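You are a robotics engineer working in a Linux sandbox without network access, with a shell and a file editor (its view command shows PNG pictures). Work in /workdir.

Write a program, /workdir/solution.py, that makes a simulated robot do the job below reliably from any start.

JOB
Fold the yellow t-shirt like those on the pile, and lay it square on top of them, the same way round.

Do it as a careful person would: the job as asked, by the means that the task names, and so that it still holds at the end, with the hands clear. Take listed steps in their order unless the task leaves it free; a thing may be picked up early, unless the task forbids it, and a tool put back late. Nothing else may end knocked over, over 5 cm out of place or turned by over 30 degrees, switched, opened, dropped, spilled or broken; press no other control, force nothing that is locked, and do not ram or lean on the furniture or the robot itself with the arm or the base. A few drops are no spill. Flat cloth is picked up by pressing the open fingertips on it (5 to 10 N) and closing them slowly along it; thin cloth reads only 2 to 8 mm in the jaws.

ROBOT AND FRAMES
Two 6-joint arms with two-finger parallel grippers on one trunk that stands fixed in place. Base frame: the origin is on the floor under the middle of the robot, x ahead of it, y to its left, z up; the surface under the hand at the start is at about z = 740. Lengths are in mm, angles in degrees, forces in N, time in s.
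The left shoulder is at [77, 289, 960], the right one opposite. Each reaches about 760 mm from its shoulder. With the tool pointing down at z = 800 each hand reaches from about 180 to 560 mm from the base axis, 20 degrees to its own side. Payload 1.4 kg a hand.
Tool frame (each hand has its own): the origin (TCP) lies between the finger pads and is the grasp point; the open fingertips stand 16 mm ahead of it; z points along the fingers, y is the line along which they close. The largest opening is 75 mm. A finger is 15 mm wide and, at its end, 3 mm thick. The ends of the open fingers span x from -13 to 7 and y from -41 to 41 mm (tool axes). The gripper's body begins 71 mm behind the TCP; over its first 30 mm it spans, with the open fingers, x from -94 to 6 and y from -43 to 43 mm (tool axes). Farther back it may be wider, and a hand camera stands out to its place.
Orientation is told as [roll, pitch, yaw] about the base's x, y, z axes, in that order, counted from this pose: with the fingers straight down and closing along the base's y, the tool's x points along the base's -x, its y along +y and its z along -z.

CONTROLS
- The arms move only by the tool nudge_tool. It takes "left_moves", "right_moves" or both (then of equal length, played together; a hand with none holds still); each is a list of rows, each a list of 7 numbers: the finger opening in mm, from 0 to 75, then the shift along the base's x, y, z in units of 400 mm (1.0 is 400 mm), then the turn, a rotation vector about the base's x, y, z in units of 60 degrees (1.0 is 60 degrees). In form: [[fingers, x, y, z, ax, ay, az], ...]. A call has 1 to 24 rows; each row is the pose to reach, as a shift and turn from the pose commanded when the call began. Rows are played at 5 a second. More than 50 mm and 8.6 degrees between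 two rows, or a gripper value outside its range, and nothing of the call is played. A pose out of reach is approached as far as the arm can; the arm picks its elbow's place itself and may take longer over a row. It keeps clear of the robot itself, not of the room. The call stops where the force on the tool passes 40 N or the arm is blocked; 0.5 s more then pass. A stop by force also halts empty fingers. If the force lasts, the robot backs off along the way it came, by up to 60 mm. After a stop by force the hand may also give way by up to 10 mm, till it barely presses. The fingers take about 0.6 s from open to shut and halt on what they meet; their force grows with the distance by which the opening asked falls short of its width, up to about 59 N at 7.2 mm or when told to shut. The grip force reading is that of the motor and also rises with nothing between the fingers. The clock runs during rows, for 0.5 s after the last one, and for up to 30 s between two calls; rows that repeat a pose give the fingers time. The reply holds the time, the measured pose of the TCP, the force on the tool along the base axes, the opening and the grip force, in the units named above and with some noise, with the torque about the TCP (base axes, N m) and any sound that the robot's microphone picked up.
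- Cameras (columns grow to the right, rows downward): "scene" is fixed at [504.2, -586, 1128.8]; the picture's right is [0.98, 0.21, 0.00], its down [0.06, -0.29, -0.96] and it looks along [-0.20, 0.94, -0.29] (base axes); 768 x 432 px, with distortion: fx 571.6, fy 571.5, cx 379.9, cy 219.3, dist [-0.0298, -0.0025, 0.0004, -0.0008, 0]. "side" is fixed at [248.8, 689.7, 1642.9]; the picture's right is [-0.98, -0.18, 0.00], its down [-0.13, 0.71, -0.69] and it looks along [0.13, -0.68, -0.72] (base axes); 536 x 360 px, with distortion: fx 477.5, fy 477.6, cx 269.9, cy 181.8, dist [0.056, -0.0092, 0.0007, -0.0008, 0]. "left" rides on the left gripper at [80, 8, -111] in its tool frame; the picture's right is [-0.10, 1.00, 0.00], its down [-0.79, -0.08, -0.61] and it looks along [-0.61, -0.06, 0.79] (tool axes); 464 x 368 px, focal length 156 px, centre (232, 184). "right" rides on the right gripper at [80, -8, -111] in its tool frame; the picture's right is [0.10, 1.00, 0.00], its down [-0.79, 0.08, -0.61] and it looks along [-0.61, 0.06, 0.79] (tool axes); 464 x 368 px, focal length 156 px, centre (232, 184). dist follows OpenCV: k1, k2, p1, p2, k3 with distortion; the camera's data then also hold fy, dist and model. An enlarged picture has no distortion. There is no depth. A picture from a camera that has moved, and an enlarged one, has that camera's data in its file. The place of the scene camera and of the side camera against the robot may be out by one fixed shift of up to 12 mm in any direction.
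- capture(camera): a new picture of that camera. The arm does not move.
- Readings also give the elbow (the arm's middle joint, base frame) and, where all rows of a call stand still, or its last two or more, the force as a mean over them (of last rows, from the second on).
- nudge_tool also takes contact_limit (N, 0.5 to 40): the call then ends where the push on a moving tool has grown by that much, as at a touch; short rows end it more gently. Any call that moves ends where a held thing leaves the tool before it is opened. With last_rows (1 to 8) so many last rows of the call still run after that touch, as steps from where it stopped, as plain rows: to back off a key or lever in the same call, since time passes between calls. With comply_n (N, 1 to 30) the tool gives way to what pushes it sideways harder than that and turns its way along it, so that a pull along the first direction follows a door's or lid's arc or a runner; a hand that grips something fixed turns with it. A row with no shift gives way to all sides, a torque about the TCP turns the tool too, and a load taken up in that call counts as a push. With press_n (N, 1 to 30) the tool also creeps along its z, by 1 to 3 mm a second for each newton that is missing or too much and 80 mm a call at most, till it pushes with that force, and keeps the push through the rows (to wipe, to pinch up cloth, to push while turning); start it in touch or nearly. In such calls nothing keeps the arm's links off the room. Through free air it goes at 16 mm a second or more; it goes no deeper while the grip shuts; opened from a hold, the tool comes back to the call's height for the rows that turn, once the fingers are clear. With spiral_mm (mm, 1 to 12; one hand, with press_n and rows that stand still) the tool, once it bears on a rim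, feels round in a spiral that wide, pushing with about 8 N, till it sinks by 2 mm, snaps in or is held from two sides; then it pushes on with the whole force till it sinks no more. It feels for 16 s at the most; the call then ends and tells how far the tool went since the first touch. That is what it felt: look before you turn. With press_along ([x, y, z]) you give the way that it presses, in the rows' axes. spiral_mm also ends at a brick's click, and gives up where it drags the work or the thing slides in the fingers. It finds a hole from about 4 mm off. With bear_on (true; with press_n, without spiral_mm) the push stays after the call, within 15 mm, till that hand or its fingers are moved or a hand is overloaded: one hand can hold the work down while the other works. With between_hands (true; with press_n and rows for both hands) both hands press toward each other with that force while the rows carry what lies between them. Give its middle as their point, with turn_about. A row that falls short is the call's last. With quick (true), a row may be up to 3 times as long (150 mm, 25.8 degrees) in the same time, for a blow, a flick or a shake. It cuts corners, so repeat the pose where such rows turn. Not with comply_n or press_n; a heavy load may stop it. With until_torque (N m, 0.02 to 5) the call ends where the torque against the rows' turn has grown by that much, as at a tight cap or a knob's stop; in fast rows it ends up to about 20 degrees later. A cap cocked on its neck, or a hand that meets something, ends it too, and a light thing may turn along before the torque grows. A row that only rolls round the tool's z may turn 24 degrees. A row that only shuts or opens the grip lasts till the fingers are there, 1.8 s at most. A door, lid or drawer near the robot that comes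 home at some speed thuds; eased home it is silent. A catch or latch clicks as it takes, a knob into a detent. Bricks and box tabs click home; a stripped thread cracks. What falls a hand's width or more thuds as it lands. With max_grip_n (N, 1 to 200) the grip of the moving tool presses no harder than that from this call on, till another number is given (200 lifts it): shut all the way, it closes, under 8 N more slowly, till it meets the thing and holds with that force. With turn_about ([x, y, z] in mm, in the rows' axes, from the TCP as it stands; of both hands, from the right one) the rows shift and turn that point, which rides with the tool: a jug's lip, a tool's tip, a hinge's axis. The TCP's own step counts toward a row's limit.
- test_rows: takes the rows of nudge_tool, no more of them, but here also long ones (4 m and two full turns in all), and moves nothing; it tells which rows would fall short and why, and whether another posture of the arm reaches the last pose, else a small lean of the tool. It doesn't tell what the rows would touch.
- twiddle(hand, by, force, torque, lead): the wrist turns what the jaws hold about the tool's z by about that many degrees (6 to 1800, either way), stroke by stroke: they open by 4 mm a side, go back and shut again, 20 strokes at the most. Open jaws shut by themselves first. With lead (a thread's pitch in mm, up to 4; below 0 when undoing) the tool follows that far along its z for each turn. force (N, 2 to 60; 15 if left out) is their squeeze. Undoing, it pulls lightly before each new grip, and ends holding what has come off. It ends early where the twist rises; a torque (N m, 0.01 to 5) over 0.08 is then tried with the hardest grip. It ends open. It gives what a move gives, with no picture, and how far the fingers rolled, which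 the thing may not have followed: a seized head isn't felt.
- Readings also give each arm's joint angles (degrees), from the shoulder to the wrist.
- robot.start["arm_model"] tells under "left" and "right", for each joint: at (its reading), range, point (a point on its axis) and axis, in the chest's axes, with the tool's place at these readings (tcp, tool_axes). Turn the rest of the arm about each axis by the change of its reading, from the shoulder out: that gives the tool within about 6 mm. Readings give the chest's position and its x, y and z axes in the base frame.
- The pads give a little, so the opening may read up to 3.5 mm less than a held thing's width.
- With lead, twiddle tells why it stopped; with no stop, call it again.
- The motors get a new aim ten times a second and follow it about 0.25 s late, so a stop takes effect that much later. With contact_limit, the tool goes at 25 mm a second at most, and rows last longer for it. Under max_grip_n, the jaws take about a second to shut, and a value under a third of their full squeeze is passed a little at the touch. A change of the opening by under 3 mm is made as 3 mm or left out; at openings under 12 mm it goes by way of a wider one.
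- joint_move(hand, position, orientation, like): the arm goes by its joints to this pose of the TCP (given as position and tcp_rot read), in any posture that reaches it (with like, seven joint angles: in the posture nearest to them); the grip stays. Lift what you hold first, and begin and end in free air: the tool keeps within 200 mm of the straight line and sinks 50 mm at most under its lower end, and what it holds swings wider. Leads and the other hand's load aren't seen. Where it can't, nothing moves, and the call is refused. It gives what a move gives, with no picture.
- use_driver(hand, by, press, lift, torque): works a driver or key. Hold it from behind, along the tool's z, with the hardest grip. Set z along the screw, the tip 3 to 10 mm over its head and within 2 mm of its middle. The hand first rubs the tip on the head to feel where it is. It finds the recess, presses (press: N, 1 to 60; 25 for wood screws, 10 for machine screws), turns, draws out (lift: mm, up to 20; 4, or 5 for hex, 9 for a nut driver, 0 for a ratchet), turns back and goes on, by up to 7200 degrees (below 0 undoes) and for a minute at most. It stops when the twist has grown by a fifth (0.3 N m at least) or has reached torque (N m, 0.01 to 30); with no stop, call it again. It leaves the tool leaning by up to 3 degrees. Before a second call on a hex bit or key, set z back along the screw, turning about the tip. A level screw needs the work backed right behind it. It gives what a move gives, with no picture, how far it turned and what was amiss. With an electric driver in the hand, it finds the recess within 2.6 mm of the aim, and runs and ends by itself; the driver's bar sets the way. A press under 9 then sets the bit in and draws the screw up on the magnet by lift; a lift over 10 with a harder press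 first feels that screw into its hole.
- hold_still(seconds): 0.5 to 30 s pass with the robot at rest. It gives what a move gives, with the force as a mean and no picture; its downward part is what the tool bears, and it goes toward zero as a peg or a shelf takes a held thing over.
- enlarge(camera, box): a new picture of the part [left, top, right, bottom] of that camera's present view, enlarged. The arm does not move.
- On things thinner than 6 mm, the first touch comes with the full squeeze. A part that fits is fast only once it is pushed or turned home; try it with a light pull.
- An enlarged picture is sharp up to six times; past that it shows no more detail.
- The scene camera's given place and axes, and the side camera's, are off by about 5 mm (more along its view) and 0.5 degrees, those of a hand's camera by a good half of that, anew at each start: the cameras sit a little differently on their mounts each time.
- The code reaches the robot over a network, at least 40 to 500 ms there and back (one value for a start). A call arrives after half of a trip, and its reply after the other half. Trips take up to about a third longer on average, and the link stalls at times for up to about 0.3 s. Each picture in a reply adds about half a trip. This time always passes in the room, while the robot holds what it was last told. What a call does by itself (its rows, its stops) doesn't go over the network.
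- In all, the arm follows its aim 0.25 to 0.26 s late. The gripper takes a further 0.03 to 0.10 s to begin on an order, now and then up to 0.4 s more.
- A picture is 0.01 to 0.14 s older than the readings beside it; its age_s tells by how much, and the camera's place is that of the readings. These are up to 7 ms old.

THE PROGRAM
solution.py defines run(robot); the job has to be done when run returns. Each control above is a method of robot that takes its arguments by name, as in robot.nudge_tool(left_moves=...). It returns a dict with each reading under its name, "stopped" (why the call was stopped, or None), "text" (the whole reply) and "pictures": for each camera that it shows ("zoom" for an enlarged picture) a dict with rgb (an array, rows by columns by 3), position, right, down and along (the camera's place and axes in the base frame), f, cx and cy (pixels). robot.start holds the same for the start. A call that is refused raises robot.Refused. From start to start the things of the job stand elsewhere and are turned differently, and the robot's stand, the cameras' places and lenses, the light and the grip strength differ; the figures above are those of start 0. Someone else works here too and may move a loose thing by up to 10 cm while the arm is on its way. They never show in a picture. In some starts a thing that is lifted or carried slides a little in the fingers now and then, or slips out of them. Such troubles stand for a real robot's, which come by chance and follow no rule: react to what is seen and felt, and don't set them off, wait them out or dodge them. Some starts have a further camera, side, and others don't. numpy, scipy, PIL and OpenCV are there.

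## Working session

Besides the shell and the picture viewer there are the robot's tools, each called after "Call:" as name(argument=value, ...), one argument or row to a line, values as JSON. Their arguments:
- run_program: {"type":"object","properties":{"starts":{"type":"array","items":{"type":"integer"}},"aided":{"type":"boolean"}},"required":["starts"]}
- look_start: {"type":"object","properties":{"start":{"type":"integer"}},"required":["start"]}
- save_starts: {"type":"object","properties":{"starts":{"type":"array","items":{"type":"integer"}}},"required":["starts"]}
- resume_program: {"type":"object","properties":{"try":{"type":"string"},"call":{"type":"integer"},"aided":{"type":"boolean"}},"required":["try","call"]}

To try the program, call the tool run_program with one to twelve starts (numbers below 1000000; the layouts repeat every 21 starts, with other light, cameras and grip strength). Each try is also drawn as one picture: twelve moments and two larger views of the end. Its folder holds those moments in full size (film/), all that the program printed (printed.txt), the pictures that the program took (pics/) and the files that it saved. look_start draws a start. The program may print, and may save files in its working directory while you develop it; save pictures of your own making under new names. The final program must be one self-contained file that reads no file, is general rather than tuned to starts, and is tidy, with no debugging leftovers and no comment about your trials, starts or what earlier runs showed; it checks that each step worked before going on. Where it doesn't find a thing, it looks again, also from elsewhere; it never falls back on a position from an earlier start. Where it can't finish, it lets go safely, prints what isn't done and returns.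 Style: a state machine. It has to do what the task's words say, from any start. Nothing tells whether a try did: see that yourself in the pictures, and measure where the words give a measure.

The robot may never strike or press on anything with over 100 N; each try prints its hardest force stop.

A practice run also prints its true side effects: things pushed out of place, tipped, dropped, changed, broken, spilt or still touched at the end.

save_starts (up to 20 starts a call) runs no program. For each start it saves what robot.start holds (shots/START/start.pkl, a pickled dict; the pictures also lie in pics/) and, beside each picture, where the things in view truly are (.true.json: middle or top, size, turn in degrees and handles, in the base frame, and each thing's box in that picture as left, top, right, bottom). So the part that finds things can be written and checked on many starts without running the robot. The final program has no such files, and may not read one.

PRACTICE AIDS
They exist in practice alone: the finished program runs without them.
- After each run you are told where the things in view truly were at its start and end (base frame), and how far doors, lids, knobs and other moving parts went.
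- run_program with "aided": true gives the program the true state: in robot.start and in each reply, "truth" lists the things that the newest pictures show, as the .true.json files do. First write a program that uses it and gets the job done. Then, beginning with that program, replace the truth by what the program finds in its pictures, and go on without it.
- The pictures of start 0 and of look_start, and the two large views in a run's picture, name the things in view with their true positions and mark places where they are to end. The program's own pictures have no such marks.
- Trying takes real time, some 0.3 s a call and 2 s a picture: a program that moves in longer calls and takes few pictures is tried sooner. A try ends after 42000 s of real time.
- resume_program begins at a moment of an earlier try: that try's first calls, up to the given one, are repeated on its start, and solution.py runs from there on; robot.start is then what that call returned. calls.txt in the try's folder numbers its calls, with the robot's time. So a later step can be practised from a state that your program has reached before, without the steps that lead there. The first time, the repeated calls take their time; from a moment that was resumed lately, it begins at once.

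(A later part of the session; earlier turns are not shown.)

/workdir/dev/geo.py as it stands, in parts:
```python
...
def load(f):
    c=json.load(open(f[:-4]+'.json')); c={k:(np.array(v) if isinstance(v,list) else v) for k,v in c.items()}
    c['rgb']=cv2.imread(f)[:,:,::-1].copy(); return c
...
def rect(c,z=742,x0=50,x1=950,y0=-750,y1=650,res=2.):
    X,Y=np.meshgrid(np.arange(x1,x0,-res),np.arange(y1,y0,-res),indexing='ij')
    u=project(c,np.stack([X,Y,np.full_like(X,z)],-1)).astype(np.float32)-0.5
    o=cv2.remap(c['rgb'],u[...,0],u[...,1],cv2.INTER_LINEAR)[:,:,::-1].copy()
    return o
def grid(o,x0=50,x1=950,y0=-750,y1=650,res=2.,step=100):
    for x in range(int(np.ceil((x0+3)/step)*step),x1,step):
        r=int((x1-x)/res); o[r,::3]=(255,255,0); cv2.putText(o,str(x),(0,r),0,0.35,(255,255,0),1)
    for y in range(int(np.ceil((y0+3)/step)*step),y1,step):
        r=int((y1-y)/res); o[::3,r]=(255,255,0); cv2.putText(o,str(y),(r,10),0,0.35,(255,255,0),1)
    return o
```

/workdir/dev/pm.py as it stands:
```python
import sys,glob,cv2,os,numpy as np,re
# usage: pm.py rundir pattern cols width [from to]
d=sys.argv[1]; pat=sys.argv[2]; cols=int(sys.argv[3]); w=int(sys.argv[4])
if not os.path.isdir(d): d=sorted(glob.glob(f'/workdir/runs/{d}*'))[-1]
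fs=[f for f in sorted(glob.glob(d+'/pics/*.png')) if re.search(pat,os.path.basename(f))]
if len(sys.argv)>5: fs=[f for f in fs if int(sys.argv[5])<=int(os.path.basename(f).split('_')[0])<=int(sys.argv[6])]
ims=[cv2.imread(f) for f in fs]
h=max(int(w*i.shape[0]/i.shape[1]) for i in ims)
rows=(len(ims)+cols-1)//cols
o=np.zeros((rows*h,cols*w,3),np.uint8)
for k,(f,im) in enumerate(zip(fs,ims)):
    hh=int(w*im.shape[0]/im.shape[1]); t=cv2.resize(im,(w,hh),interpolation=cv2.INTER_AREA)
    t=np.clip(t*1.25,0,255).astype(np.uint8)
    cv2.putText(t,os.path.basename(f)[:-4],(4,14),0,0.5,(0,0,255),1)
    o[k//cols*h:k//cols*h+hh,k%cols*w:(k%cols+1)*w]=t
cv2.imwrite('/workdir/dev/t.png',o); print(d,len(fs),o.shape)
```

Call:
run_program(
  starts=[0,1,7,14],
  aided=true,
)

```text
start 0: the program ran to its end; ended at 98 s after 73 calls; force stops 0; side effects: none; picture: runs/006_start0/film.png
truly, at the start (base frame, mm): yellow t-shirt middle [469.0, 71.0, 742.0], its own corners (two of the hem, then the upper outer ends) [[229.0, 225.0, 742.0], [247.0, -107.0, 742.0], [597.0, -175.0, 743.0], [571.0, 329.0, 743.0]], the middle of its top edge [672.0, 82.0, 742.0], 100% lying open; folded yellow t-shirt middle [460.0, -406.0, 771.0], turned -65.0 degrees; folded yellow t-shirt middle [457.0, -405.0, 750.0], turned -67.0 degrees
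truly, at the end (base frame, mm): yellow t-shirt middle [497.0, 122.0, 762.0], its own corners (two of the hem, then the upper outer ends) [[550.0, 145.0, 741.0], [563.0, 142.0, 753.0], [581.0, 108.0, 746.0], [508.0, 70.0, 741.0]], the middle of its top edge [633.0, 114.0, 742.0], 24% lying open; folded yellow t-shirt middle [460.0, -406.0, 771.0], turned -65.0 degrees; folded yellow t-shirt middle [457.0, -405.0, 750.0], turned -67.0 degrees
 772.9] rot=[-2.4, -32.8, 30.1] F=[-0.4, -0.7, 8.5] gap=44.8 gf=0.0 stop=None
--- pressed wall 24
 t=73.5 left p=[496.8 134.2 758.2] cmd=[489.2 136.5 758.9] rot=[-0.6, 3.4, 29.1] F=[-0.53, 0.24, 3.37] gap=45.1 gf=0.0 stop=None
 t=73.5 right p=[349.7  43.  757. ] cmd=[362.9  63.1 756.9] rot=[-3.0, -32.2, 30.5] F=[-8.92, -12.26, 16.06] gap=44.4 gf=0.1 stop=None
--- closed wall 38
 t=76.1 left p=[496.  132.4 756.9] cmd=[489.2 136.5 758.9] rot=[-1.3, 4.2, 29.3] F=[-4.01, 1.27, 7.6] gap=3.3 gf=59.1 stop=None
 t=76.1 right p=[352.9  47.5 757.2] cmd=[362.9  63.1 756.9] rot=[-2.6, -33.2, 30.3] F=[-5.7, -7.48, 9.4] gap=0.0 gf=40.0 stop=None
   tip left [495.2 131.5 740.9] want [491.2 134.8]
   tip right [360.8  51.3 743.8] want [364.4  58.5]
--- h half up wall 50
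 t=78.7 left p=[487.7 144.6 832.3] cmd=[496.9 140.7 885.8] rot=[-4.1, 7.2, 31.7] F=[0.6, -1.1, -3.9] gap=3.3 gf=58.8 stop=None
 t=78.7 right p=[352.3  55.7 852.6] cmd=[351.2  52.8 883.7] rot=[-7.7, -29.2, 33.9] F=[-0.2, -0.4, -3.6] gap=0.0 gf=39.8 stop=None
--- h up wall 57
 t=82.7 left p=[577.   91.6 956.9] cmd=[ 589.6   86.3 1006.8] rot=[-37.7, 6.4, 54.5] F=[10.4, -1.1, 0.7] gap=3.0 gf=58.7 stop=None
 t=82.7 right p=[504.3 -62.7 973.9] cmd=[ 505.7  -61.8 1005.3] rot=[-44.0, -20.4, 77.5] F=[7.8, 6.9, 1.4] gap=0.0 gf=40.3 stop=None
 {'centre': [579.0, 68.0, 834.0], 'top_z': 960.0, 'own_corners': [[583.0, 107.0, 744.0], [603.0, 112.0, 760.0], [621.0, 72.0, 759.0], [536.0, 46.0, 769.0]], 'lies_open': 0.15, 'neck': [644.0, 20.0, 760.0]}
--- h down wall 110
 t=89.4 left p=[406.9 192.2 756.4] cmd=[388.6 202.3 763.7] rot=[-14.3, 7.8, 59.5] F=[1.4, -0.7, 10.1] gap=3.0 gf=58.4 stop=None
 t=89.4 right p=[311.8  56.  757.7] cmd=[303.8  54.8 761.6] rot=[-13.2, -29.7, 66.3] F=[1.1, -2.0, 6.3] gap=0.0 gf=39.2 stop=None
 {'centre': [492.0, 126.0, 762.0], 'top_z': 805.0, 'own_corners': [[547.0, 147.0, 741.0], [558.0, 147.0, 755.0], [577.0, 114.0, 752.0], [507.0, 73.0, 741.0]], 'lies_open': 0.23, 'neck': [628.0, 122.0, 746.0]}
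--- after half wall 52
 t=96.8 left p=[304.7 198.8 960.1] cmd=[ 310.  200. 1000.] rot=[-0.4, -3.4, -16.5] F=[-0.3, 0.2, -2.9] gap=74.7 gf=0.1 stop=None
 t=96.8 right p=[ 316.  -116.6  976.9] cmd=[ 310. -120. 1000.] rot=[-1.0, -5.6, 21.2] F=[-1.1, -1.2, -3.1] gap=74.7 gf=0.1 stop=None
after half {'centre': [497.0, 122.0, 762.0], 'top_z': 804.0, 'own_corners': [[550.0, 145.0, 741.0], [563.0, 142.0, 753.0], [581.0, 108.0, 746.0], [508.0, 70.0, 741.0]], 'lies_open': 0.24, 'neck': [633.0, 114.0, 742.0]}

start 1: the program ran to its end; ended at 96 s after 70 calls; force stops 0; side effects: none; picture: runs/006_start1/film.png
truly, at the start (base frame, mm): yellow t-shirt middle [438.0, -22.0, 742.0], its own corners (two of the hem, then the upper outer ends) [[182.0, 103.0, 742.0], [238.0, -225.0, 742.0], [594.0, -252.0, 742.0], [508.0, 246.0, 743.0]], the middle of its top edge [638.0, 12.0, 742.0], 100% lying open; folded yellow t-shirt middle [479.0, -461.0, 771.0], turned -68.0 degrees; folded yellow t-shirt middle [476.0, -457.0, 750.0], turned -71.0 degrees
truly, at the end (base frame, mm): yellow t-shirt middle [387.0, 197.0, 767.0], its own corners (two of the hem, then the upper outer ends) [[430.0, 192.0, 742.0], [415.0, 243.0, 742.0], [461.0, 171.0, 762.0], [388.0, 167.0, 741.0]], the middle of its top edge [491.0, 138.0, 742.0], 24% lying open
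353.8  91.7 772.9] rot=[0.7, -30.1, 29.5] F=[0.7, -0.8, 2.6] gap=55.2 gf=0.0 stop=None
--- pressed wall 11
 t=73.5 left p=[495.1 168.6 759.6] cmd=[489.2 167.3 740.9] rot=[-0.2, 4.6, 28.3] F=[4.1, -0.6, 5.0] gap=55.2 gf=0.0 stop=None
 t=73.5 right p=[354.7  94.9 757.9] cmd=[353.6  90.7 738.9] rot=[0.7, -30.1, 29.5] F=[-1.3, -1.0, 9.5] gap=55.0 gf=0.1 stop=None
--- closed wall 28
 t=75.5 left p=[495.6 165.8 759.5] cmd=[489.2 167.3 740.9] rot=[-1.0, 4.9, 28.3] F=[1.85, -0.11, 4.81] gap=4.6 gf=49.7 stop=None
 t=75.5 right p=[354.8 102.8 757.1] cmd=[353.6  90.7 738.9] rot=[2.5, -31.2, 28.7] F=[-0.63, -0.33, 6.08] gap=0.0 gf=39.2 stop=None
   tip left [494.5 164.9 743.6] want [490.2 167.4]
   tip right [361.7 107.4 743.4] want [360.8  95.6]
--- h half up wall 51
 t=78.3 left p=[487.9 170.1 865.4] cmd=[490.9 170.3 885.8] rot=[-5.9, 6.4, 28.5] F=[-0.3, -0.8, -3.5] gap=4.6 gf=50.3 stop=None
 t=78.3 right p=[353.9  96.7 866.1] cmd=[352.5  93.2 883.7] rot=[-8.1, -29.0, 33.0] F=[1.6, -0.2, -3.5] gap=0.0 gf=38.5 stop=None
--- h up wall 35
 t=81.0 left p=[492.4 179.1 996.6] cmd=[ 586.6   81.2 1006.8] rot=[-21.7, 3.0, 27.7] F=[-2.3, -0.9, -4.0] gap=4.3 gf=50.3 stop=None
 t=81.0 right p=[350.4  87.4 986.7] cmd=[ 508.6  -56.7 1005.3] rot=[-20.9, -31.1, 38.9] F=[-2.2, -11.4, -5.4] gap=0.0 gf=38.4 stop=None
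 {'centre': [475.0, 165.0, 857.0], 'top_z': 995.0, 'own_corners': [[502.0, 192.0, 805.0], [448.0, 223.0, 746.0], [510.0, 158.0, 807.0], [439.0, 171.0, 794.0]], 'lies_open': 0.14, 'neck': [524.0, 145.0, 754.0]}
--- h down wall 103
 t=87.3 left p=[337.6 257.2 825.4] cmd=[385.6 197.2 763.7] rot=[-4.0, 16.8, 30.6] F=[2.8, -0.2, 0.3] gap=4.3 gf=50.1 stop=None
 t=87.3 right p=[206.3 182.3 817.4] cmd=[306.7  59.9 761.6] rot=[2.4, -23.6, 28.2] F=[0.0, -0.5, 3.2] gap=0.0 gf=38.2 stop=None
 {'centre': [387.0, 197.0, 768.0], 'top_z': 832.0, 'own_corners': [[430.0, 192.0, 743.0], [415.0, 243.0, 742.0], [460.0, 172.0, 762.0], [388.0, 167.0, 741.0]], 'lies_open': 0.24, 'neck': [491.0, 138.0, 742.0]}
--- after half wall 49
 t=94.0 left p=[293.1 264.1 984.6] cmd=[ 310.  200. 1000.] rot=[2.8, 12.1, -8.7] F=[0.0, 0.8, -3.9] gap=56.4 gf=0.1 stop=None
 t=94.0 right p=[199.   71.4 973.9] cmd=[ 310. -120. 1000.] rot=[0.8, -6.8, 4.6] F=[0.3, 1.7, -1.3] gap=55.7 gf=0.0 stop=None
after half {'centre': [387.0, 197.0, 767.0], 'top_z': 829.0, 'own_corners': [[430.0, 192.0, 742.0], [415.0, 243.0, 742.0], [461.0, 171.0, 762.0], [388.0, 167.0, 741.0]], 'lies_open': 0.24, 'neck': [491.0, 138.0, 742.0]}

start 7: the program ran to its end; ended at 74 s after 70 calls; force stops 0; side effects: none; picture: runs/006_start7/film.png
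truly, at the start (base frame, mm): yellow t-shirt middle [473.0, 79.0, 742.0], its own corners (two of the hem, then the upper outer ends) [[238.0, 240.0, 742.0], [245.0, -93.0, 742.0], [593.0, -171.0, 743.0], [582.0, 334.0, 743.0]], the middle of its top edge [676.0, 83.0, 742.0], 100% lying open; folded yellow t-shirt middle [430.0, -318.0, 771.0], turned -117.0 degrees; folded yellow t-shirt middle [428.0, -309.0, 750.0], turned -120.0 degrees
truly, at the end (base frame, mm): yellow t-shirt middle [380.0, 183.0, 767.0], its own corners (two of the hem, then the upper outer ends) [[396.0, 209.0, 742.0], [382.0, 172.0, 742.0], [482.0, 158.0, 741.0], [396.0, 169.0, 741.0]], the middle of its top edge [463.0, 157.0, 745.0], 22% lying open
md=[347.   87.7 772.9] rot=[0.9, -30.1, 31.2] F=[1.1, 1.4, 2.4] gap=55.4 gf=0.2 stop=None
--- pressed wall 9
 t=55.2 left p=[484.5 168.9 759.7] cmd=[478.7 169.5 740.9] rot=[-0.3, 4.7, 30.3] F=[4.9, -0.1, 6.8] gap=54.8 gf=0.0 stop=None
 t=55.2 right p=[347.2  89.5 758.2] cmd=[347.   86.  738.9] rot=[0.8, -30.1, 31.2] F=[-1.9, -0.4, 8.4] gap=55.3 gf=0.1 stop=None
--- closed wall 91
 t=60.8 left p=[483.7 167.3 759.3] cmd=[478.7 169.5 740.9] rot=[-0.9, 5.3, 30.4] F=[3.98, -0.57, 6.22] gap=6.2 gf=12.4 stop=None
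 t=60.8 right p=[351.4  87.1 757.1] cmd=[347.   86.  738.9] rot=[-0.7, -30.9, 31.4] F=[-0.58, -0.82, 8.28] gap=0.0 gf=43.0 stop=None
   tip left [482.6 166.3 743.4] want [480.4 168.6]
   tip right [358.5  91.2 743.4] want [353.8  91.9]
--- h half up wall 35
 t=62.8 left p=[479.  172.1 864.6] cmd=[481.1 171.6 885.8] rot=[-6.0, 6.6, 30.9] F=[0.1, -1.5, -3.7] gap=6.2 gf=10.9 stop=None
 t=62.8 right p=[347.2  92.4 865. ] cmd=[345.5  89.1 883.7] rot=[-8.3, -28.9, 35.7] F=[1.1, 0.3, -3.4] gap=0.0 gf=43.0 stop=None
--- h up wall 24
 t=64.5 left p=[482.3 175.4 990.1] cmd=[ 586.7   81.3 1006.8] rot=[-19.8, 5.8, 29.7] F=[0.9, -1.4, -3.1] gap=6.2 gf=10.6 stop=None
 t=64.5 right p=[344.2  94.5 998.6] cmd=[ 508.6  -56.8 1005.3] rot=[-20.7, -31.9, 41.8] F=[-3.5, -10.8, -4.3] gap=0.0 gf=43.1 stop=None
 {'centre': [469.0, 154.0, 854.0], 'top_z': 995.0, 'own_corners': [[486.0, 188.0, 808.0], [405.0, 187.0, 747.0], [495.0, 153.0, 741.0], [464.0, 155.0, 791.0]], 'lies_open': 0.15, 'neck': [484.0, 149.0, 749.0]}
--- h down wall 71
 t=69.0 left p=[330.4 256.7 827.6] cmd=[385.7 197.4 763.7] rot=[-1.5, 17.4, 33.6] F=[0.6, 0.1, 1.5] gap=6.1 gf=11.3 stop=None
 t=69.0 right p=[204.3 176.2 824.9] cmd=[306.7  59.8 761.6] rot=[0.9, -22.7, 31.8] F=[-0.3, 2.1, 2.7] gap=0.0 gf=42.9 stop=None
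 {'centre': [379.0, 184.0, 770.0], 'top_z': 834.0, 'own_corners': [[396.0, 209.0, 742.0], [381.0, 173.0, 742.0], [482.0, 158.0, 742.0], [396.0, 168.0, 741.0]], 'lies_open': 0.21, 'neck': [463.0, 158.0, 745.0]}
--- after half wall 34
 t=73.7 left p=[284.4 265.4 984.5] cmd=[ 310.  200. 1000.] rot=[5.4, 12.7, -5.4] F=[-0.4, 1.7, -2.5] gap=56.2 gf=0.1 stop=None
 t=73.7 right p=[199.3  64.9 980.1] cmd=[ 310. -120. 1000.] rot=[0.4, -5.9, 7.9] F=[-0.1, 0.7, -2.6] gap=56.0 gf=0.1 stop=None
after half {'centre': [380.0, 183.0, 767.0], 'top_z': 815.0, 'own_corners': [[396.0, 209.0, 742.0], [382.0, 172.0, 742.0], [482.0, 158.0, 741.0], [396.0, 169.0, 741.0]], 'lies_open': 0.22, 'neck': [463.0, 157.0, 745.0]}

start 14: the program ran to its end; ended at 89 s after 73 calls; force stops 1, the hardest at 40 N; side effects: none; picture: runs/006_start14/film.png
truly, at the start (base frame, mm): yellow t-shirt middle [496.0, -11.0, 742.0], its own corners (two of the hem, then the upper outer ends) [[268.0, 160.0, 742.0], [261.0, -173.0, 742.0], [606.0, -266.0, 743.0], [614.0, 239.0, 743.0]], the middle of its top edge [699.0, -15.0, 742.0], 100% lying open; folded yellow t-shirt middle [449.0, -402.0, 771.0], turned -81.0 degrees; folded yellow t-shirt middle [449.0, -394.0, 750.0], turned -84.0 degrees
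truly, at the end (base frame, mm): yellow t-shirt middle [456.0, 70.0, 754.0], its own corners (two of the hem, then the upper outer ends) [[584.0, 116.0, 742.0], [520.0, 106.0, 741.0], [512.0, 46.0, 753.0], [366.0, -56.0, 741.0]], the middle of its top edge [573.0, 39.0, 748.0], 32% lying open; folded yellow t-shirt middle [449.0, -402.0, 771.0], turned -81.0 degrees; folded yellow t-shirt middle [449.0, -394.0, 750.0], turned -84.0 degrees
 at 40 N (the readings are from after the stop); the commanded pose is now the measured one
--- pressed wall 34
 t=64.9 left p=[501.7 154.5 761. ] cmd=[502.9 158.8 758.9] rot=[1.2, 2.9, 29.1] F=[9.15, -3.16, -1.27] gap=45.0 gf=0.1 stop=None
 t=64.9 right p=[375.3  86.2 764.6] cmd=[375.8  80.4 756.9] rot=[-1.3, -31.5, 29.1] F=[-6.79, -7.48, 5.63] gap=45.3 gf=0.0 stop=None
--- closed wall 66
 t=68.7 left p=[500.6 154.8 756.5] cmd=[502.9 158.8 758.9] rot=[0.9, 3.1, 29.0] F=[2.2, -1.2, 9.0] gap=2.2 gf=57.1 stop=None
 t=68.7 right p=[385.8  94.3 764.7] cmd=[375.8  80.4 756.9] rot=[-0.7, -34.2, 28.5] F=[-5.3, -5.3, 10.6] gap=1.6 gf=56.6 stop=None
   tip left [499.7 154.6 740.5] want [501.1 152.2]
   tip right [393.8  98.4 751.5] want [373.6  76.9]
--- h half up wall 46
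 t=71.1 left p=[490.1 151.4 834.2] cmd=[491.2 148.9 885.8] rot=[-5.9, 5.5, 30.0] F=[1.1, -1.4, -4.7] gap=2.2 gf=57.2 stop=None
 t=71.1 right p=[364.8  65.9 832.1] cmd=[375.9  80.5 883.7] rot=[-9.0, -24.5, 34.0] F=[0.9, -0.8, -3.1] gap=1.6 gf=57.4 stop=None
--- h up wall 48
 t=74.9 left p=[575.6  77.2 963.1] cmd=[ 580.6   70.6 1006.8] rot=[-39.7, 4.4, 54.4] F=[9.0, -1.6, 0.3] gap=2.2 gf=56.8 stop=None
 t=74.9 right p=[498.5 -60.3 956.5] cmd=[ 514.7  -46.2 1005.3] rot=[-44.1, -17.0, 75.5] F=[7.0, 6.9, 0.3] gap=1.6 gf=56.7 stop=None
 {'centre': [556.0, 13.0, 855.0], 'top_z': 962.0, 'own_corners': [[599.0, 89.0, 742.0], [551.0, 67.0, 741.0], [570.0, 15.0, 803.0], [455.0, -88.0, 863.0]], 'lies_open': 0.14, 'neck': [614.0, 8.0, 751.0]}
--- h down wall 103
 t=81.5 left p=[399.8 175.1 755.4] cmd=[379.5 186.7 763.7] rot=[-14.7, 6.1, 58.6] F=[-0.2, -1.7, 9.5] gap=1.9 gf=57.0 stop=None
 t=81.5 right p=[330.2  68.  764.1] cmd=[312.8  70.4 761.6] rot=[-17.8, -29.9, 67.7] F=[-1.1, -7.7, 12.6] gap=1.6 gf=56.8 stop=None
 {'centre': [450.0, 74.0, 754.0], 'top_z': 781.0, 'own_corners': [[581.0, 116.0, 742.0], [516.0, 109.0, 741.0], [506.0, 50.0, 754.0], [356.0, -43.0, 743.0]], 'lies_open': 0.31, 'neck': [566.0, 41.0, 749.0]}
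--- after half wall 42
 t=88.1 left p=[312.1 200.4 959.4] cmd=[ 310.  200. 1000.] rot=[-1.4, -4.7, -18.1] F=[1.2, 0.7, -3.7] gap=75.0 gf=0.1 stop=None
 t=88.1 right p=[ 298.7 -135.9  956.6] cmd=[ 310. -120. 1000.] rot=[-2.0, 0.5, 22.5] F=[-1.3, 0.5, -4.3] gap=75.0 gf=0.2 stop=None
after half {'centre': [456.0, 70.0, 754.0], 'top_z': 782.0, 'own_corners': [[584.0, 116.0, 742.0], [520.0, 106.0, 741.0], [512.0, 46.0, 753.0], [366.0, -56.0, 741.0]], 'lies_open': 0.32, 'neck': [573.0, 39.0, 748.0]}
```

```bash
cd /workdir; ls -l --time-style=full-iso runs/006*/printed.txt runs/006*/solution.py | awk '{print $7,$9}'; grep -h -- '^---' runs/006_start0/printed.txt | tr '\n' ' '; echo; head -48 runs/006_start0/printed.txt | cut -c1-210; python3 dev/pm.py 006_start0 'scene|side' 5 384 1 199
```

```text
21:55:20.404562445 runs/006_start0/printed.txt
21:37:00.465565924 runs/006_start0/solution.py
21:54:48.600561283 runs/006_start1/printed.txt
21:37:00.782478025 runs/006_start1/solution.py
21:54:36.124560827 runs/006_start14/printed.txt
21:37:00.598639336 runs/006_start14/solution.py
21:53:59.944559504 runs/006_start7/printed.txt
21:36:59.783746964 runs/006_start7/solution.py
--- hover wall 4 --- pressed wall 18 --- closed wall 177 --- dragged wall 60 --- after drag wall 60 --- hover wall 17 --- pressed wall 40 --- closed wall 112 --- half up wall 50 --- up wall 38 --- out wall 48 --- back wall 44 --- down wall 51 --- after zigzag wall 42 --- hover wall 5 --- pressed wall 24 --- closed wall 38 --- h half up wall 50 --- h up wall 57 --- h down wall 110 --- after half wall 52 
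{'drag': 1, 'gap': 30, 'mode': 'press', 'ncl': 3, 't0': -75}
 {'centre': [469.0, 71.0, 742.0], 'top_z': 748.0, 'own_corners': [[229.0, 225.0, 742.0], [247.0, -107.0, 742.0], [597.0, -175.0, 743.0], [571.0, 329.0, 743.0]], 'lies_open': 1.0, 'neck': [672.0, 82.0, 742.0]}
{'left': (70, 120), 'right': (290, -135)}
--- hover wall 4
 t=4.0 left p=[301.7 179.4 778.7] cmd=[301.6 182.5 772. ] rot=[-0.3, 0.6, 62.0] F=[-0.9, -0.9, 2.7] gap=30.0 gf=0.0 stop=None
 t=4.0 right p=[534.8 -62.7 784.6] cmd=[532.3 -65.3 771. ] rot=[-1.1, -20.1, 62.8] F=[1.3, 2.1, 2.5] gap=30.0 gf=0.1 stop=None
--- pressed wall 18
 t=6.5 left p=[303.  181.4 756.7] cmd=[301.4 184.7 756. ] rot=[-0.6, 0.5, 62.5] F=[-0.41, -0.98, 5.93] gap=30.0 gf=0.9 stop=None
 t=6.5 right p=[535.5 -63.2 759.5] cmd=[530.5 -67.2 755. ] rot=[-1.4, -20.5, 63.0] F=[-0.16, 0.96, 2.97] gap=30.0 gf=0.1 stop=None
--- closed wall 177
 t=17.6 left p=[305.  180.1 756.3] cmd=[301.4 184.7 756. ] rot=[-1.3, 1.0, 62.7] F=[-1.33, 0.2, 10.69] gap=1.9 gf=7.9 stop=None
 t=17.6 right p=[548.2 -53.6 755.7] cmd=[530.5 -67.2 755. ] rot=[-2.7, -24.2, 63.9] F=[-4.37, -1.35, 9.21] gap=0.4 gf=2.3 stop=None
   tip left [305.2 179.7 740.3] want [301.6 182.5]
   tip right [551.8 -48.  741.1] want [534.7 -60.5]
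--- dragged wall 60
 t=21.7 left p=[478.8 307.7 768.8] cmd=[477.4 302.5 774. ] rot=[0.5, -3.1, 2.7] F=[-8.0, 1.2, 1.6] gap=1.9 gf=7.2 stop=None
 t=21.7 right p=[381.8  -6.1 757.5] cmd=[361.1 -15.5 773. ] rot=[8.3, -22.8, -1.5] F=[4.9, 0.9, 7.7] gap=0.4 gf=0.7 stop=None
--- after drag wall 60
 t=26.9 left p=[314.9 199.1 989.4] cmd=[ 310.  200. 1000.] rot=[0.2, -7.9, -20.8] F=[3.9, -1.8, 2.8] gap=74.7 gf=0.1 stop=None
 t=26.9 right p=[ 295.9 -130.8  950.7] cmd=[ 310. -120. 1000.] rot=[1.4, -1.6, 17.4] F=[-1.1, 0.0, -1.7] gap=74.4 gf=0.1 stop=None
after drag {'centre': [438.0, 104.0, 743.0], 'top_z': 762.0, 'own_corners': [[459.0, 366.0, 756.0], [198.0, 221.0, 751.0], [279.0, -123.0, 742.0], [703.0, 146.0, 742.0]], 'lies_open': 1.0, 'neck': [539.0, -66.0
line [267.1 238.8] [440.4 -91. ] -62.26942199223962 372.5223049755334
--- hover wall 17
 t=32.8 left p=[263.4 242.6 763.7] cmd=[267.1 238.8 772. ] rot=[1.6, -1.5, -61.0] F=[-0.4, 0.0, 3.9] gap=29.6 gf=0.1 stop=None
 t=32.8 right p=[425.9 -98.  754.9] cmd=[440.4 -91.  772. ] rot=[3.6, 5.0, -61.9] F=[-3.6, -1.3, 9.8] gap=29.6 gf=0.3 stop=None
--- pressed wall 40
 t=35.3 left p=[262.5 243.  758.7] cmd=[269.6 236.1 756. ] rot=[0.9, -0.2, -61.3] F=[-1.3, -0.05, 13.76] gap=29.6 gf=0.2 stop=None
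 t=35.3 right p=[440.2 -85.7 754.8] cmd=[450.5 -86.  756. ] rot=[5.4, 7.1, -61.6] F=[-5.63, -2.45, 14.08] gap=29.6 gf=0.2 stop=None
--- closed wall 112
 t=41.8 left p=[263.4 243.7 758.7] cmd=[269.6 236.1 756. ] rot=[1.2, -0.1, -61.3] F=[-0.31, -0.07, 10.92] gap=2.6 gf=13.0 stop=None
 t=41.8 right p=[441.  -85.7 753.2] cmd=[450.5 -86.  756. ] rot=[5.5, 7.2, -61.7] F=[-2.78, -0.92, 10.36] gap=3.0 gf=25.3 stop=None
   tip left [263.7 243.8 742.7] want [267.1 238.8]
   tip right [441.4 -83.2 737.4] want [440.4 -91. ]
--- half up wall 50
 t=45.0 left p=[306.8 251.1 928.9] cmd=[304.5 256.5 945.8] rot=[9.0, -2.0, -61.0] F=[-0.1, 1.9, -3.5] gap=2.6 gf=11.5 stop=None
 t=45.0 right p=[482.6 -84.  900.5] cmd=[492.1 -68.5 945.8] rot=[5.6, -2.7, -61.0] F=[-0.1, -1.4, -3.1] gap=3.0 gf=24.6 stop=None
--- up wall 38
 t=48.3 left p=[ 263.1  227.6 1115.6] cmd=[ 261.7  235.9 1131.9] rot=[38.3, -14.6, -64.3] F=[2.2, 1.7, -4.0] gap=2.2 gf=11.1 stop=None
 t=48.3 right p=[ 447.3 -103.1 1090.2] cmd=[ 452.7  -91.2 1133.7] rot=[26.3, -2.5, -62.7] F=[-0.3, 1.5, -4.0] gap=3.0 gf=24.9 stop=None
 {'centre': [373.0, 40.0, 951.0], 'top_z': 1108.0, 'own_corners': [[244.0, 201.0, 854.0], [261.0, 228.0, 1038.0], [411.0, -83.0, 952.0], [462.0, -1.0, 751.0]], 'lies_open': 0.21, 'neck': [474.0, -121.0, 983.0]}
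--- out wall 48
 t=52.5 left p=[399.4 308.9 969.8] cmd=[400.6 312.  969.5] rot=[25.6, -1.1, -60.0] F=[0.6, -1.5, 2.1] gap=2.2 gf=11.3 stop=None
 t=52.5 right p=[570.3 -33.2 943.7] cmd=[586.3 -14.  968.3] rot=[29.7, -2.4, -61.7] F=[-8.1, -3.9, -1.8] gap=3.0 gf=24.9 stop=None
 {'centre': [485.0, 103.0, 824.0], 'top_z': 960.0, 'own_corners': [[323.0, 260.0, 746.0], [393.0, 308.0, 893.0], [541.0, -3.0, 808.0], [472.0, 56.0, 741.0]], 'lies_open': 0.33, 'neck': [585.0, -66.0, 839.0]}
--- back wall 44
 t=56.1 left p=[332.4 272.1 835.3] cmd=[329.3 270.8 835.5] rot=[15.8, -0.2, -61.6] F=[0.0, 1.0, 4.0] gap=2.2 gf=11.4 stop=None
 t=56.1 right p=[510.4 -63.6 812.1] cmd=[516.9 -54.2 835.5] rot=[12.3, -1.9, -61.7] F=[2.7, 1.8, 1.5] gap=3.0 gf=25.2 stop=None
 {'centre': [466.0, 95.0, 758.0], 'top_z': 825.0, 'own_corners': [[329.0, 261.0, 742.0], [353.0, 289.0, 765.0], [549.0, 11.0, 745.0], [472.0, 56.0, 741.0]], 'lies_open': 0.41, 'neck': [561.0, -77.0, 768.0]}
/workdir/runs/006_start0 25 (1285, 1920, 3)
```

View /workdir/dev/t.png

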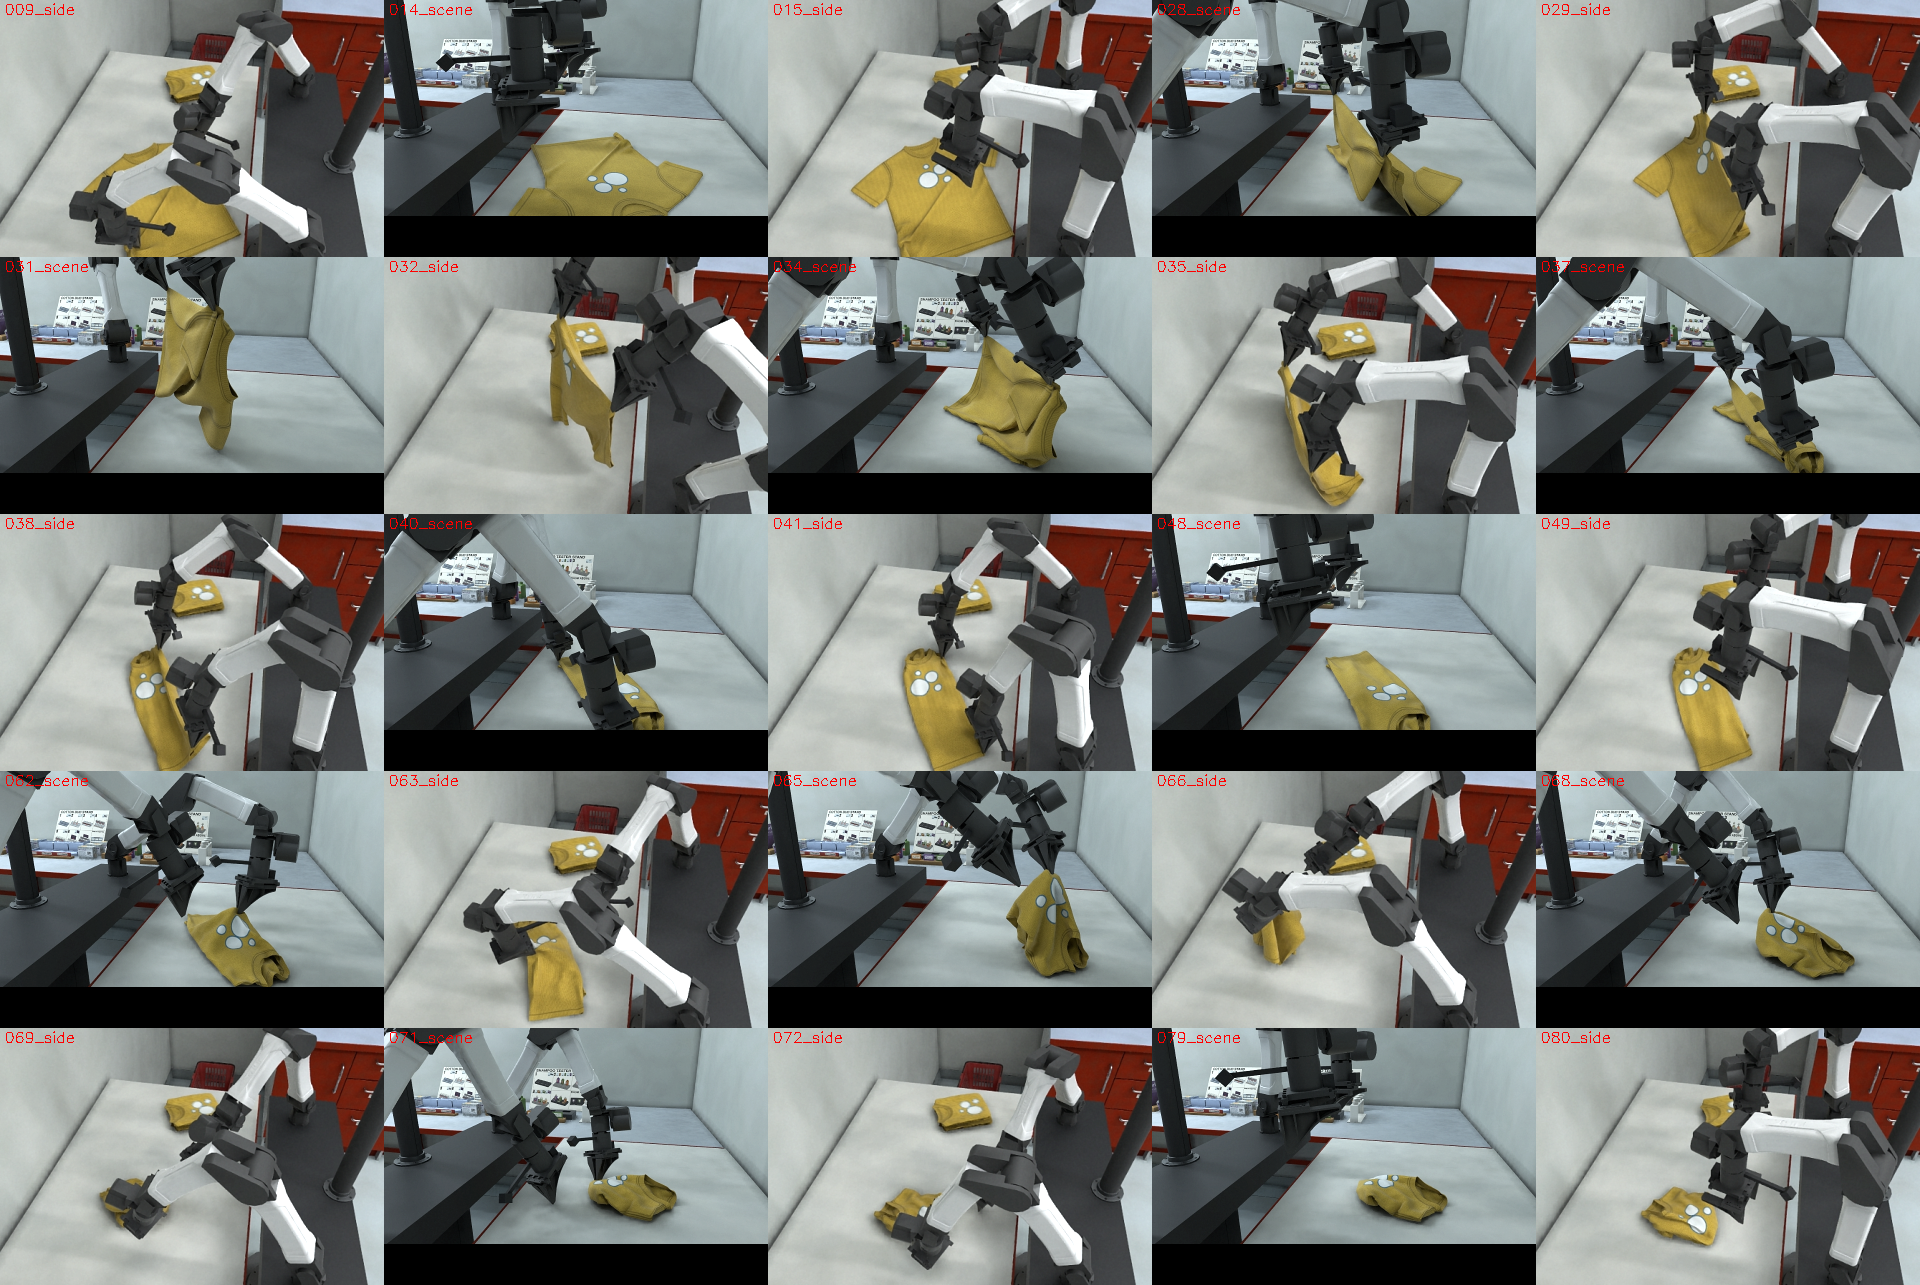

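```bash
cd /workdir; cat > dev/rv.py <<'E'
import sys,re,os; sys.path.insert(0,'/workdir/dev')
from geo import *
# rv.py out-cols  run:pic[:z] ...   rectified top views
cols=int(sys.argv[1]); ims=[]
box=[float(x) for x in os.environ.get('BOX','150,750,-250,450,1.5').split(',')]
for a in sys.argv[2:]:
    a=a.split(':'); d=sorted(glob.glob(f'/workdir/runs/{a[0]}'))[-1]; f=glob.glob(f'{d}/pics/{a[1]}*.png')[0]
    o=np.clip(rect(load(f),float(a[2]) if len(a)>2 else 745,*box)*1.25,0,255).astype(np.uint8)
    o=grid(o,int(box[0]),int(box[1]),int(box[2]),int(box[3]),box[4]); cv2.putText(o,a[0]+' '+os.path.basename(f)[:-4],(30,o.shape[0]-6),0,.5,(0,0,255),1); ims.append(o)
while len(ims)%cols: ims.append(ims[0]*0)
cv2.imwrite('/workdir/dev/t.png',np.vstack([np.hstack(ims[i:i+cols]) for i in range(0,len(ims),cols)]))
E
for s in 0 1 7 14; do echo $s; ls runs/006_start$s/pics | grep png | grep -E 'left|right' | tr '\n' ' '; echo; grep -E -A2 'closed|^after [dz]' runs/006_start$s/printed.txt | cut -c1-250| grep -v '^--$'; done
```

```text
0
000_left.png 000_right.png 016_left.png 017_right.png 025_left.png 026_right.png 042_left.png 043_right.png 050_left.png 051_right.png 058_left.png 059_right.png 073_left.png 074_right.png 081_left.png 082_right.png 
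--- closed wall 177
 t=17.6 left p=[305.  180.1 756.3] cmd=[301.4 184.7 756. ] rot=[-1.3, 1.0, 62.7] F=[-1.33, 0.2, 10.69] gap=1.9 gf=7.9 stop=None
 t=17.6 right p=[548.2 -53.6 755.7] cmd=[530.5 -67.2 755. ] rot=[-2.7, -24.2, 63.9] F=[-4.37, -1.35, 9.21] gap=0.4 gf=2.3 stop=None
after drag {'centre': [438.0, 104.0, 743.0], 'top_z': 762.0, 'own_corners': [[459.0, 366.0, 756.0], [198.0, 221.0, 751.0], [279.0, -123.0, 742.0], [703.0, 146.0, 742.0]], 'lies_open': 1.0, 'neck': [539.0, -66.0, 742.0]}
line [267.1 238.8] [440.4 -91. ] -62.26942199223962 372.5223049755334
--- hover wall 17
--- closed wall 112
 t=41.8 left p=[263.4 243.7 758.7] cmd=[269.6 236.1 756. ] rot=[1.2, -0.1, -61.3] F=[-0.31, -0.07, 10.92] gap=2.6 gf=13.0 stop=None
 t=41.8 right p=[441.  -85.7 753.2] cmd=[450.5 -86.  756. ] rot=[5.5, 7.2, -61.7] F=[-2.78, -0.92, 10.36] gap=3.0 gf=25.3 stop=None
after zigzag {'centre': [448.0, 81.0, 751.0], 'top_z': 770.0, 'own_corners': [[323.0, 256.0, 742.0], [332.0, 271.0, 744.0], [535.0, -5.0, 745.0], [460.0, 49.0, 741.0]], 'lies_open': 0.47, 'neck': [543.0, -95.0, 768.0]}
mid [427.8  96.6] -58.98926046942633
--- hover wall 5
--- closed wall 38
 t=76.1 left p=[496.  132.4 756.9] cmd=[489.2 136.5 758.9] rot=[-1.3, 4.2, 29.3] F=[-4.01, 1.27, 7.6] gap=3.3 gf=59.1 stop=None
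 t=76.1 right p=[352.9  47.5 757.2] cmd=[362.9  63.1 756.9] rot=[-2.6, -33.2, 30.3] F=[-5.7, -7.48, 9.4] gap=0.0 gf=40.0 stop=None
1
000_left.png 000_right.png 015_left.png 016_right.png 023_left.png 024_right.png 040_left.png 041_right.png 048_left.png 049_right.png 055_left.png 056_right.png 070_left.png 071_right.png 078_left.png 079_right.png 
--- closed wall 118
 t=12.7 left p=[382.   91.9 760.3] cmd=[373.6 102.8 738. ] rot=[-2.8, 1.5, 68.9] F=[-2.69, 0.4, 10.09] gap=3.6 gf=14.6 stop=None
 t=12.7 right p=[ 520.3 -144.7  757.4] cmd=[ 516.2 -144.1  738. ] rot=[-0.8, -0.4, 69.1] F=[0.6, -0.16, 5.32] gap=3.4 gf=21.5 stop=None
after drag {'centre': [451.0, 106.0, 745.0], 'top_z': 772.0, 'own_corners': [[476.0, 362.0, 742.0], [205.0, 167.0, 742.0], [296.0, -102.0, 747.0], [692.0, 191.0, 742.0]], 'lies_open': 0.9, 'neck': [553.0, -38.0, 742.0]}
line [271.5 192.7] [455.1 -65.7] -54.60476867057213 317.0195146303022
--- hover wall 8
--- closed wall 182
 t=40.6 left p=[272.  192.7 756.4] cmd=[269.9 194.7 738. ] rot=[-0.1, 0.0, -53.8] F=[-1.59, 0.21, 20.13] gap=3.8 gf=10.7 stop=None
 t=40.6 right p=[457.8 -62.5 757.4] cmd=[453.3 -66.9 738. ] rot=[1.7, -0.1, -53.8] F=[1.1, 0.42, 6.28] gap=3.6 gf=15.3 stop=None
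after zigzag {'centre': [451.0, 101.0, 751.0], 'top_z': 783.0, 'own_corners': [[369.0, 317.0, 742.0], [306.0, 263.0, 742.0], [504.0, -2.0, 758.0], [458.0, 32.0, 741.0]], 'lies_open': 0.45, 'neck': [534.0, -64.0, 742.0]}
mid [425.5 131.5] -60.96601330899773
--- hover wall 5
--- closed wall 28
 t=75.5 left p=[495.6 165.8 759.5] cmd=[489.2 167.3 740.9] rot=[-1.0, 4.9, 28.3] F=[1.85, -0.11, 4.81] gap=4.6 gf=49.7 stop=None
 t=75.5 right p=[354.8 102.8 757.1] cmd=[353.6  90.7 738.9] rot=[2.5, -31.2, 28.7] F=[-0.63, -0.33, 6.08] gap=0.0 gf=39.2 stop=None
7
000_left.png 000_right.png 014_left.png 015_right.png 022_left.png 023_right.png 039_left.png 040_right.png 047_left.png 048_right.png 055_left.png 056_right.png 069_left.png 070_right.png 076_left.png 077_right.png 
--- closed wall 222
 t=10.5 left p=[311.2 188.9 755.7] cmd=[306.5 195.1 738. ] rot=[-1.5, 1.9, 60.6] F=[-1.21, 1.44, 17.06] gap=4.2 gf=13.8 stop=None
 t=10.5 right p=[535. -55. 758.] cmd=[529.5 -61.  737. ] rot=[-1.0, -21.7, 61.3] F=[1.27, 1.24, 5.3] gap=3.5 gf=12.4 stop=None
after drag {'centre': [444.0, 127.0, 744.0], 'top_z': 764.0, 'own_corners': [[495.0, 375.0, 743.0], [211.0, 213.0, 742.0], [309.0, -112.0, 743.0], [680.0, 218.0, 742.0]], 'lies_open': 0.9, 'neck': [559.0, -20.0, 742.0]}
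line [279.9 231.6] [464.7 -58.2] -57.4587955668673 343.6855797549336
--- hover wall 6
--- closed wall 92
 t=29.6 left p=[281.  232.1 756.9] cmd=[278.8 232.5 738. ] rot=[0.2, 0.3, -56.8] F=[-2.52, 0.15, 21.08] gap=3.1 gf=55.7 stop=None
 t=29.6 right p=[469.2 -54.1 757.4] cmd=[464.3 -59.6 738. ] rot=[1.7, 0.0, -56.9] F=[-1.14, 0.01, 5.79] gap=3.4 gf=16.0 stop=None
after zigzag {'centre': [453.0, 105.0, 749.0], 'top_z': 773.0, 'own_corners': [[365.0, 313.0, 742.0], [281.0, 258.0, 742.0], [539.0, 7.0, 747.0], [471.0, -9.0, 741.0]], 'lies_open': 0.52, 'neck': [533.0, -61.0, 742.0]}
mid [417.1 130.2] -58.781597235653635
--- hover wall 4
--- closed wall 91
 t=60.8 left p=[483.7 167.3 759.3] cmd=[478.7 169.5 740.9] rot=[-0.9, 5.3, 30.4] F=[3.98, -0.57, 6.22] gap=6.2 gf=12.4 stop=None
 t=60.8 right p=[351.4  87.1 757.1] cmd=[347.   86.  738.9] rot=[-0.7, -30.9, 31.4] F=[-0.58, -0.82, 8.28] gap=0.0 gf=43.0 stop=None
14
000_left.png 000_right.png 016_left.png 017_right.png 025_left.png 026_right.png 042_left.png 043_right.png 050_left.png 051_right.png 059_left.png 060_right.png 073_left.png 074_right.png 081_left.png 082_right.png 
--- closed wall 89
 t=11.8 left p=[462.  115.8 754.7] cmd=[456.1 123.3 756. ] rot=[-1.9, 0.6, 58.4] F=[-1.7, 0.0, 10.3] gap=0.0 gf=43.6 stop=None
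 t=11.8 right p=[ 557.7 -146.   758.2] cmd=[ 553.3 -149.3  755.8] rot=[-1.3, -11.0, 58.5] F=[-4.1, 0.1, 9.7] gap=3.4 gf=18.9 stop=None
after drag {'centre': [456.0, 102.0, 743.0], 'top_z': 759.0, 'own_corners': [[434.0, 384.0, 742.0], [189.0, 160.0, 742.0], [327.0, -138.0, 742.0], [720.0, 174.0, 742.0]], 'lies_open': 1.0, 'neck': [578.0, -51.0, 742.0]}
line [252.1 193.3] [483.  -87.4] -50.54956267760099 363.4612202499427
--- hover wall 14
--- closed wall 113
 t=33.6 left p=[245.6 203.  758.3] cmd=[258.2 186.3 756. ] rot=[1.7, 2.4, -49.4] F=[2.6, 0.0, 10.9] gap=4.7 gf=18.0 stop=None
 t=33.6 right p=[488.7 -82.  757.1] cmd=[482.5 -87.2 756. ] rot=[4.4, 1.4, -49.2] F=[0.6, 0.1, 10.8] gap=2.8 gf=57.2 stop=None
after zigzag {'centre': [439.0, 89.0, 749.0], 'top_z': 767.0, 'own_corners': [[335.0, 310.0, 742.0], [329.0, 276.0, 742.0], [521.0, -20.0, 745.0], [413.0, -22.0, 741.0]], 'lies_open': 0.43, 'neck': [551.0, -78.0, 747.0]}
mid [437.3 114.6] -59.446795370936165
--- hover wall 13
--- closed wall 66
 t=68.7 left p=[500.6 154.8 756.5] cmd=[502.9 158.8 758.9] rot=[0.9, 3.1, 29.0] F=[2.2, -1.2, 9.0] gap=2.2 gf=57.1 stop=None
 t=68.7 right p=[385.8  94.3 764.7] cmd=[375.8  80.4 756.9] rot=[-0.7, -34.2, 28.5] F=[-5.3, -5.3, 10.6] gap=1.6 gf=56.6 stop=None
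```

```bash
cd /workdir; python3 dev/rv.py 4 006_start0:016 006_start1:015 006_start7:014 006_start14:016 006_start0:050 006_start1:048 006_start7:047 006_start14:050  006_start0:051 006_start1:049 006_start7:048 006_start14:051
```

```text
(no output)
```

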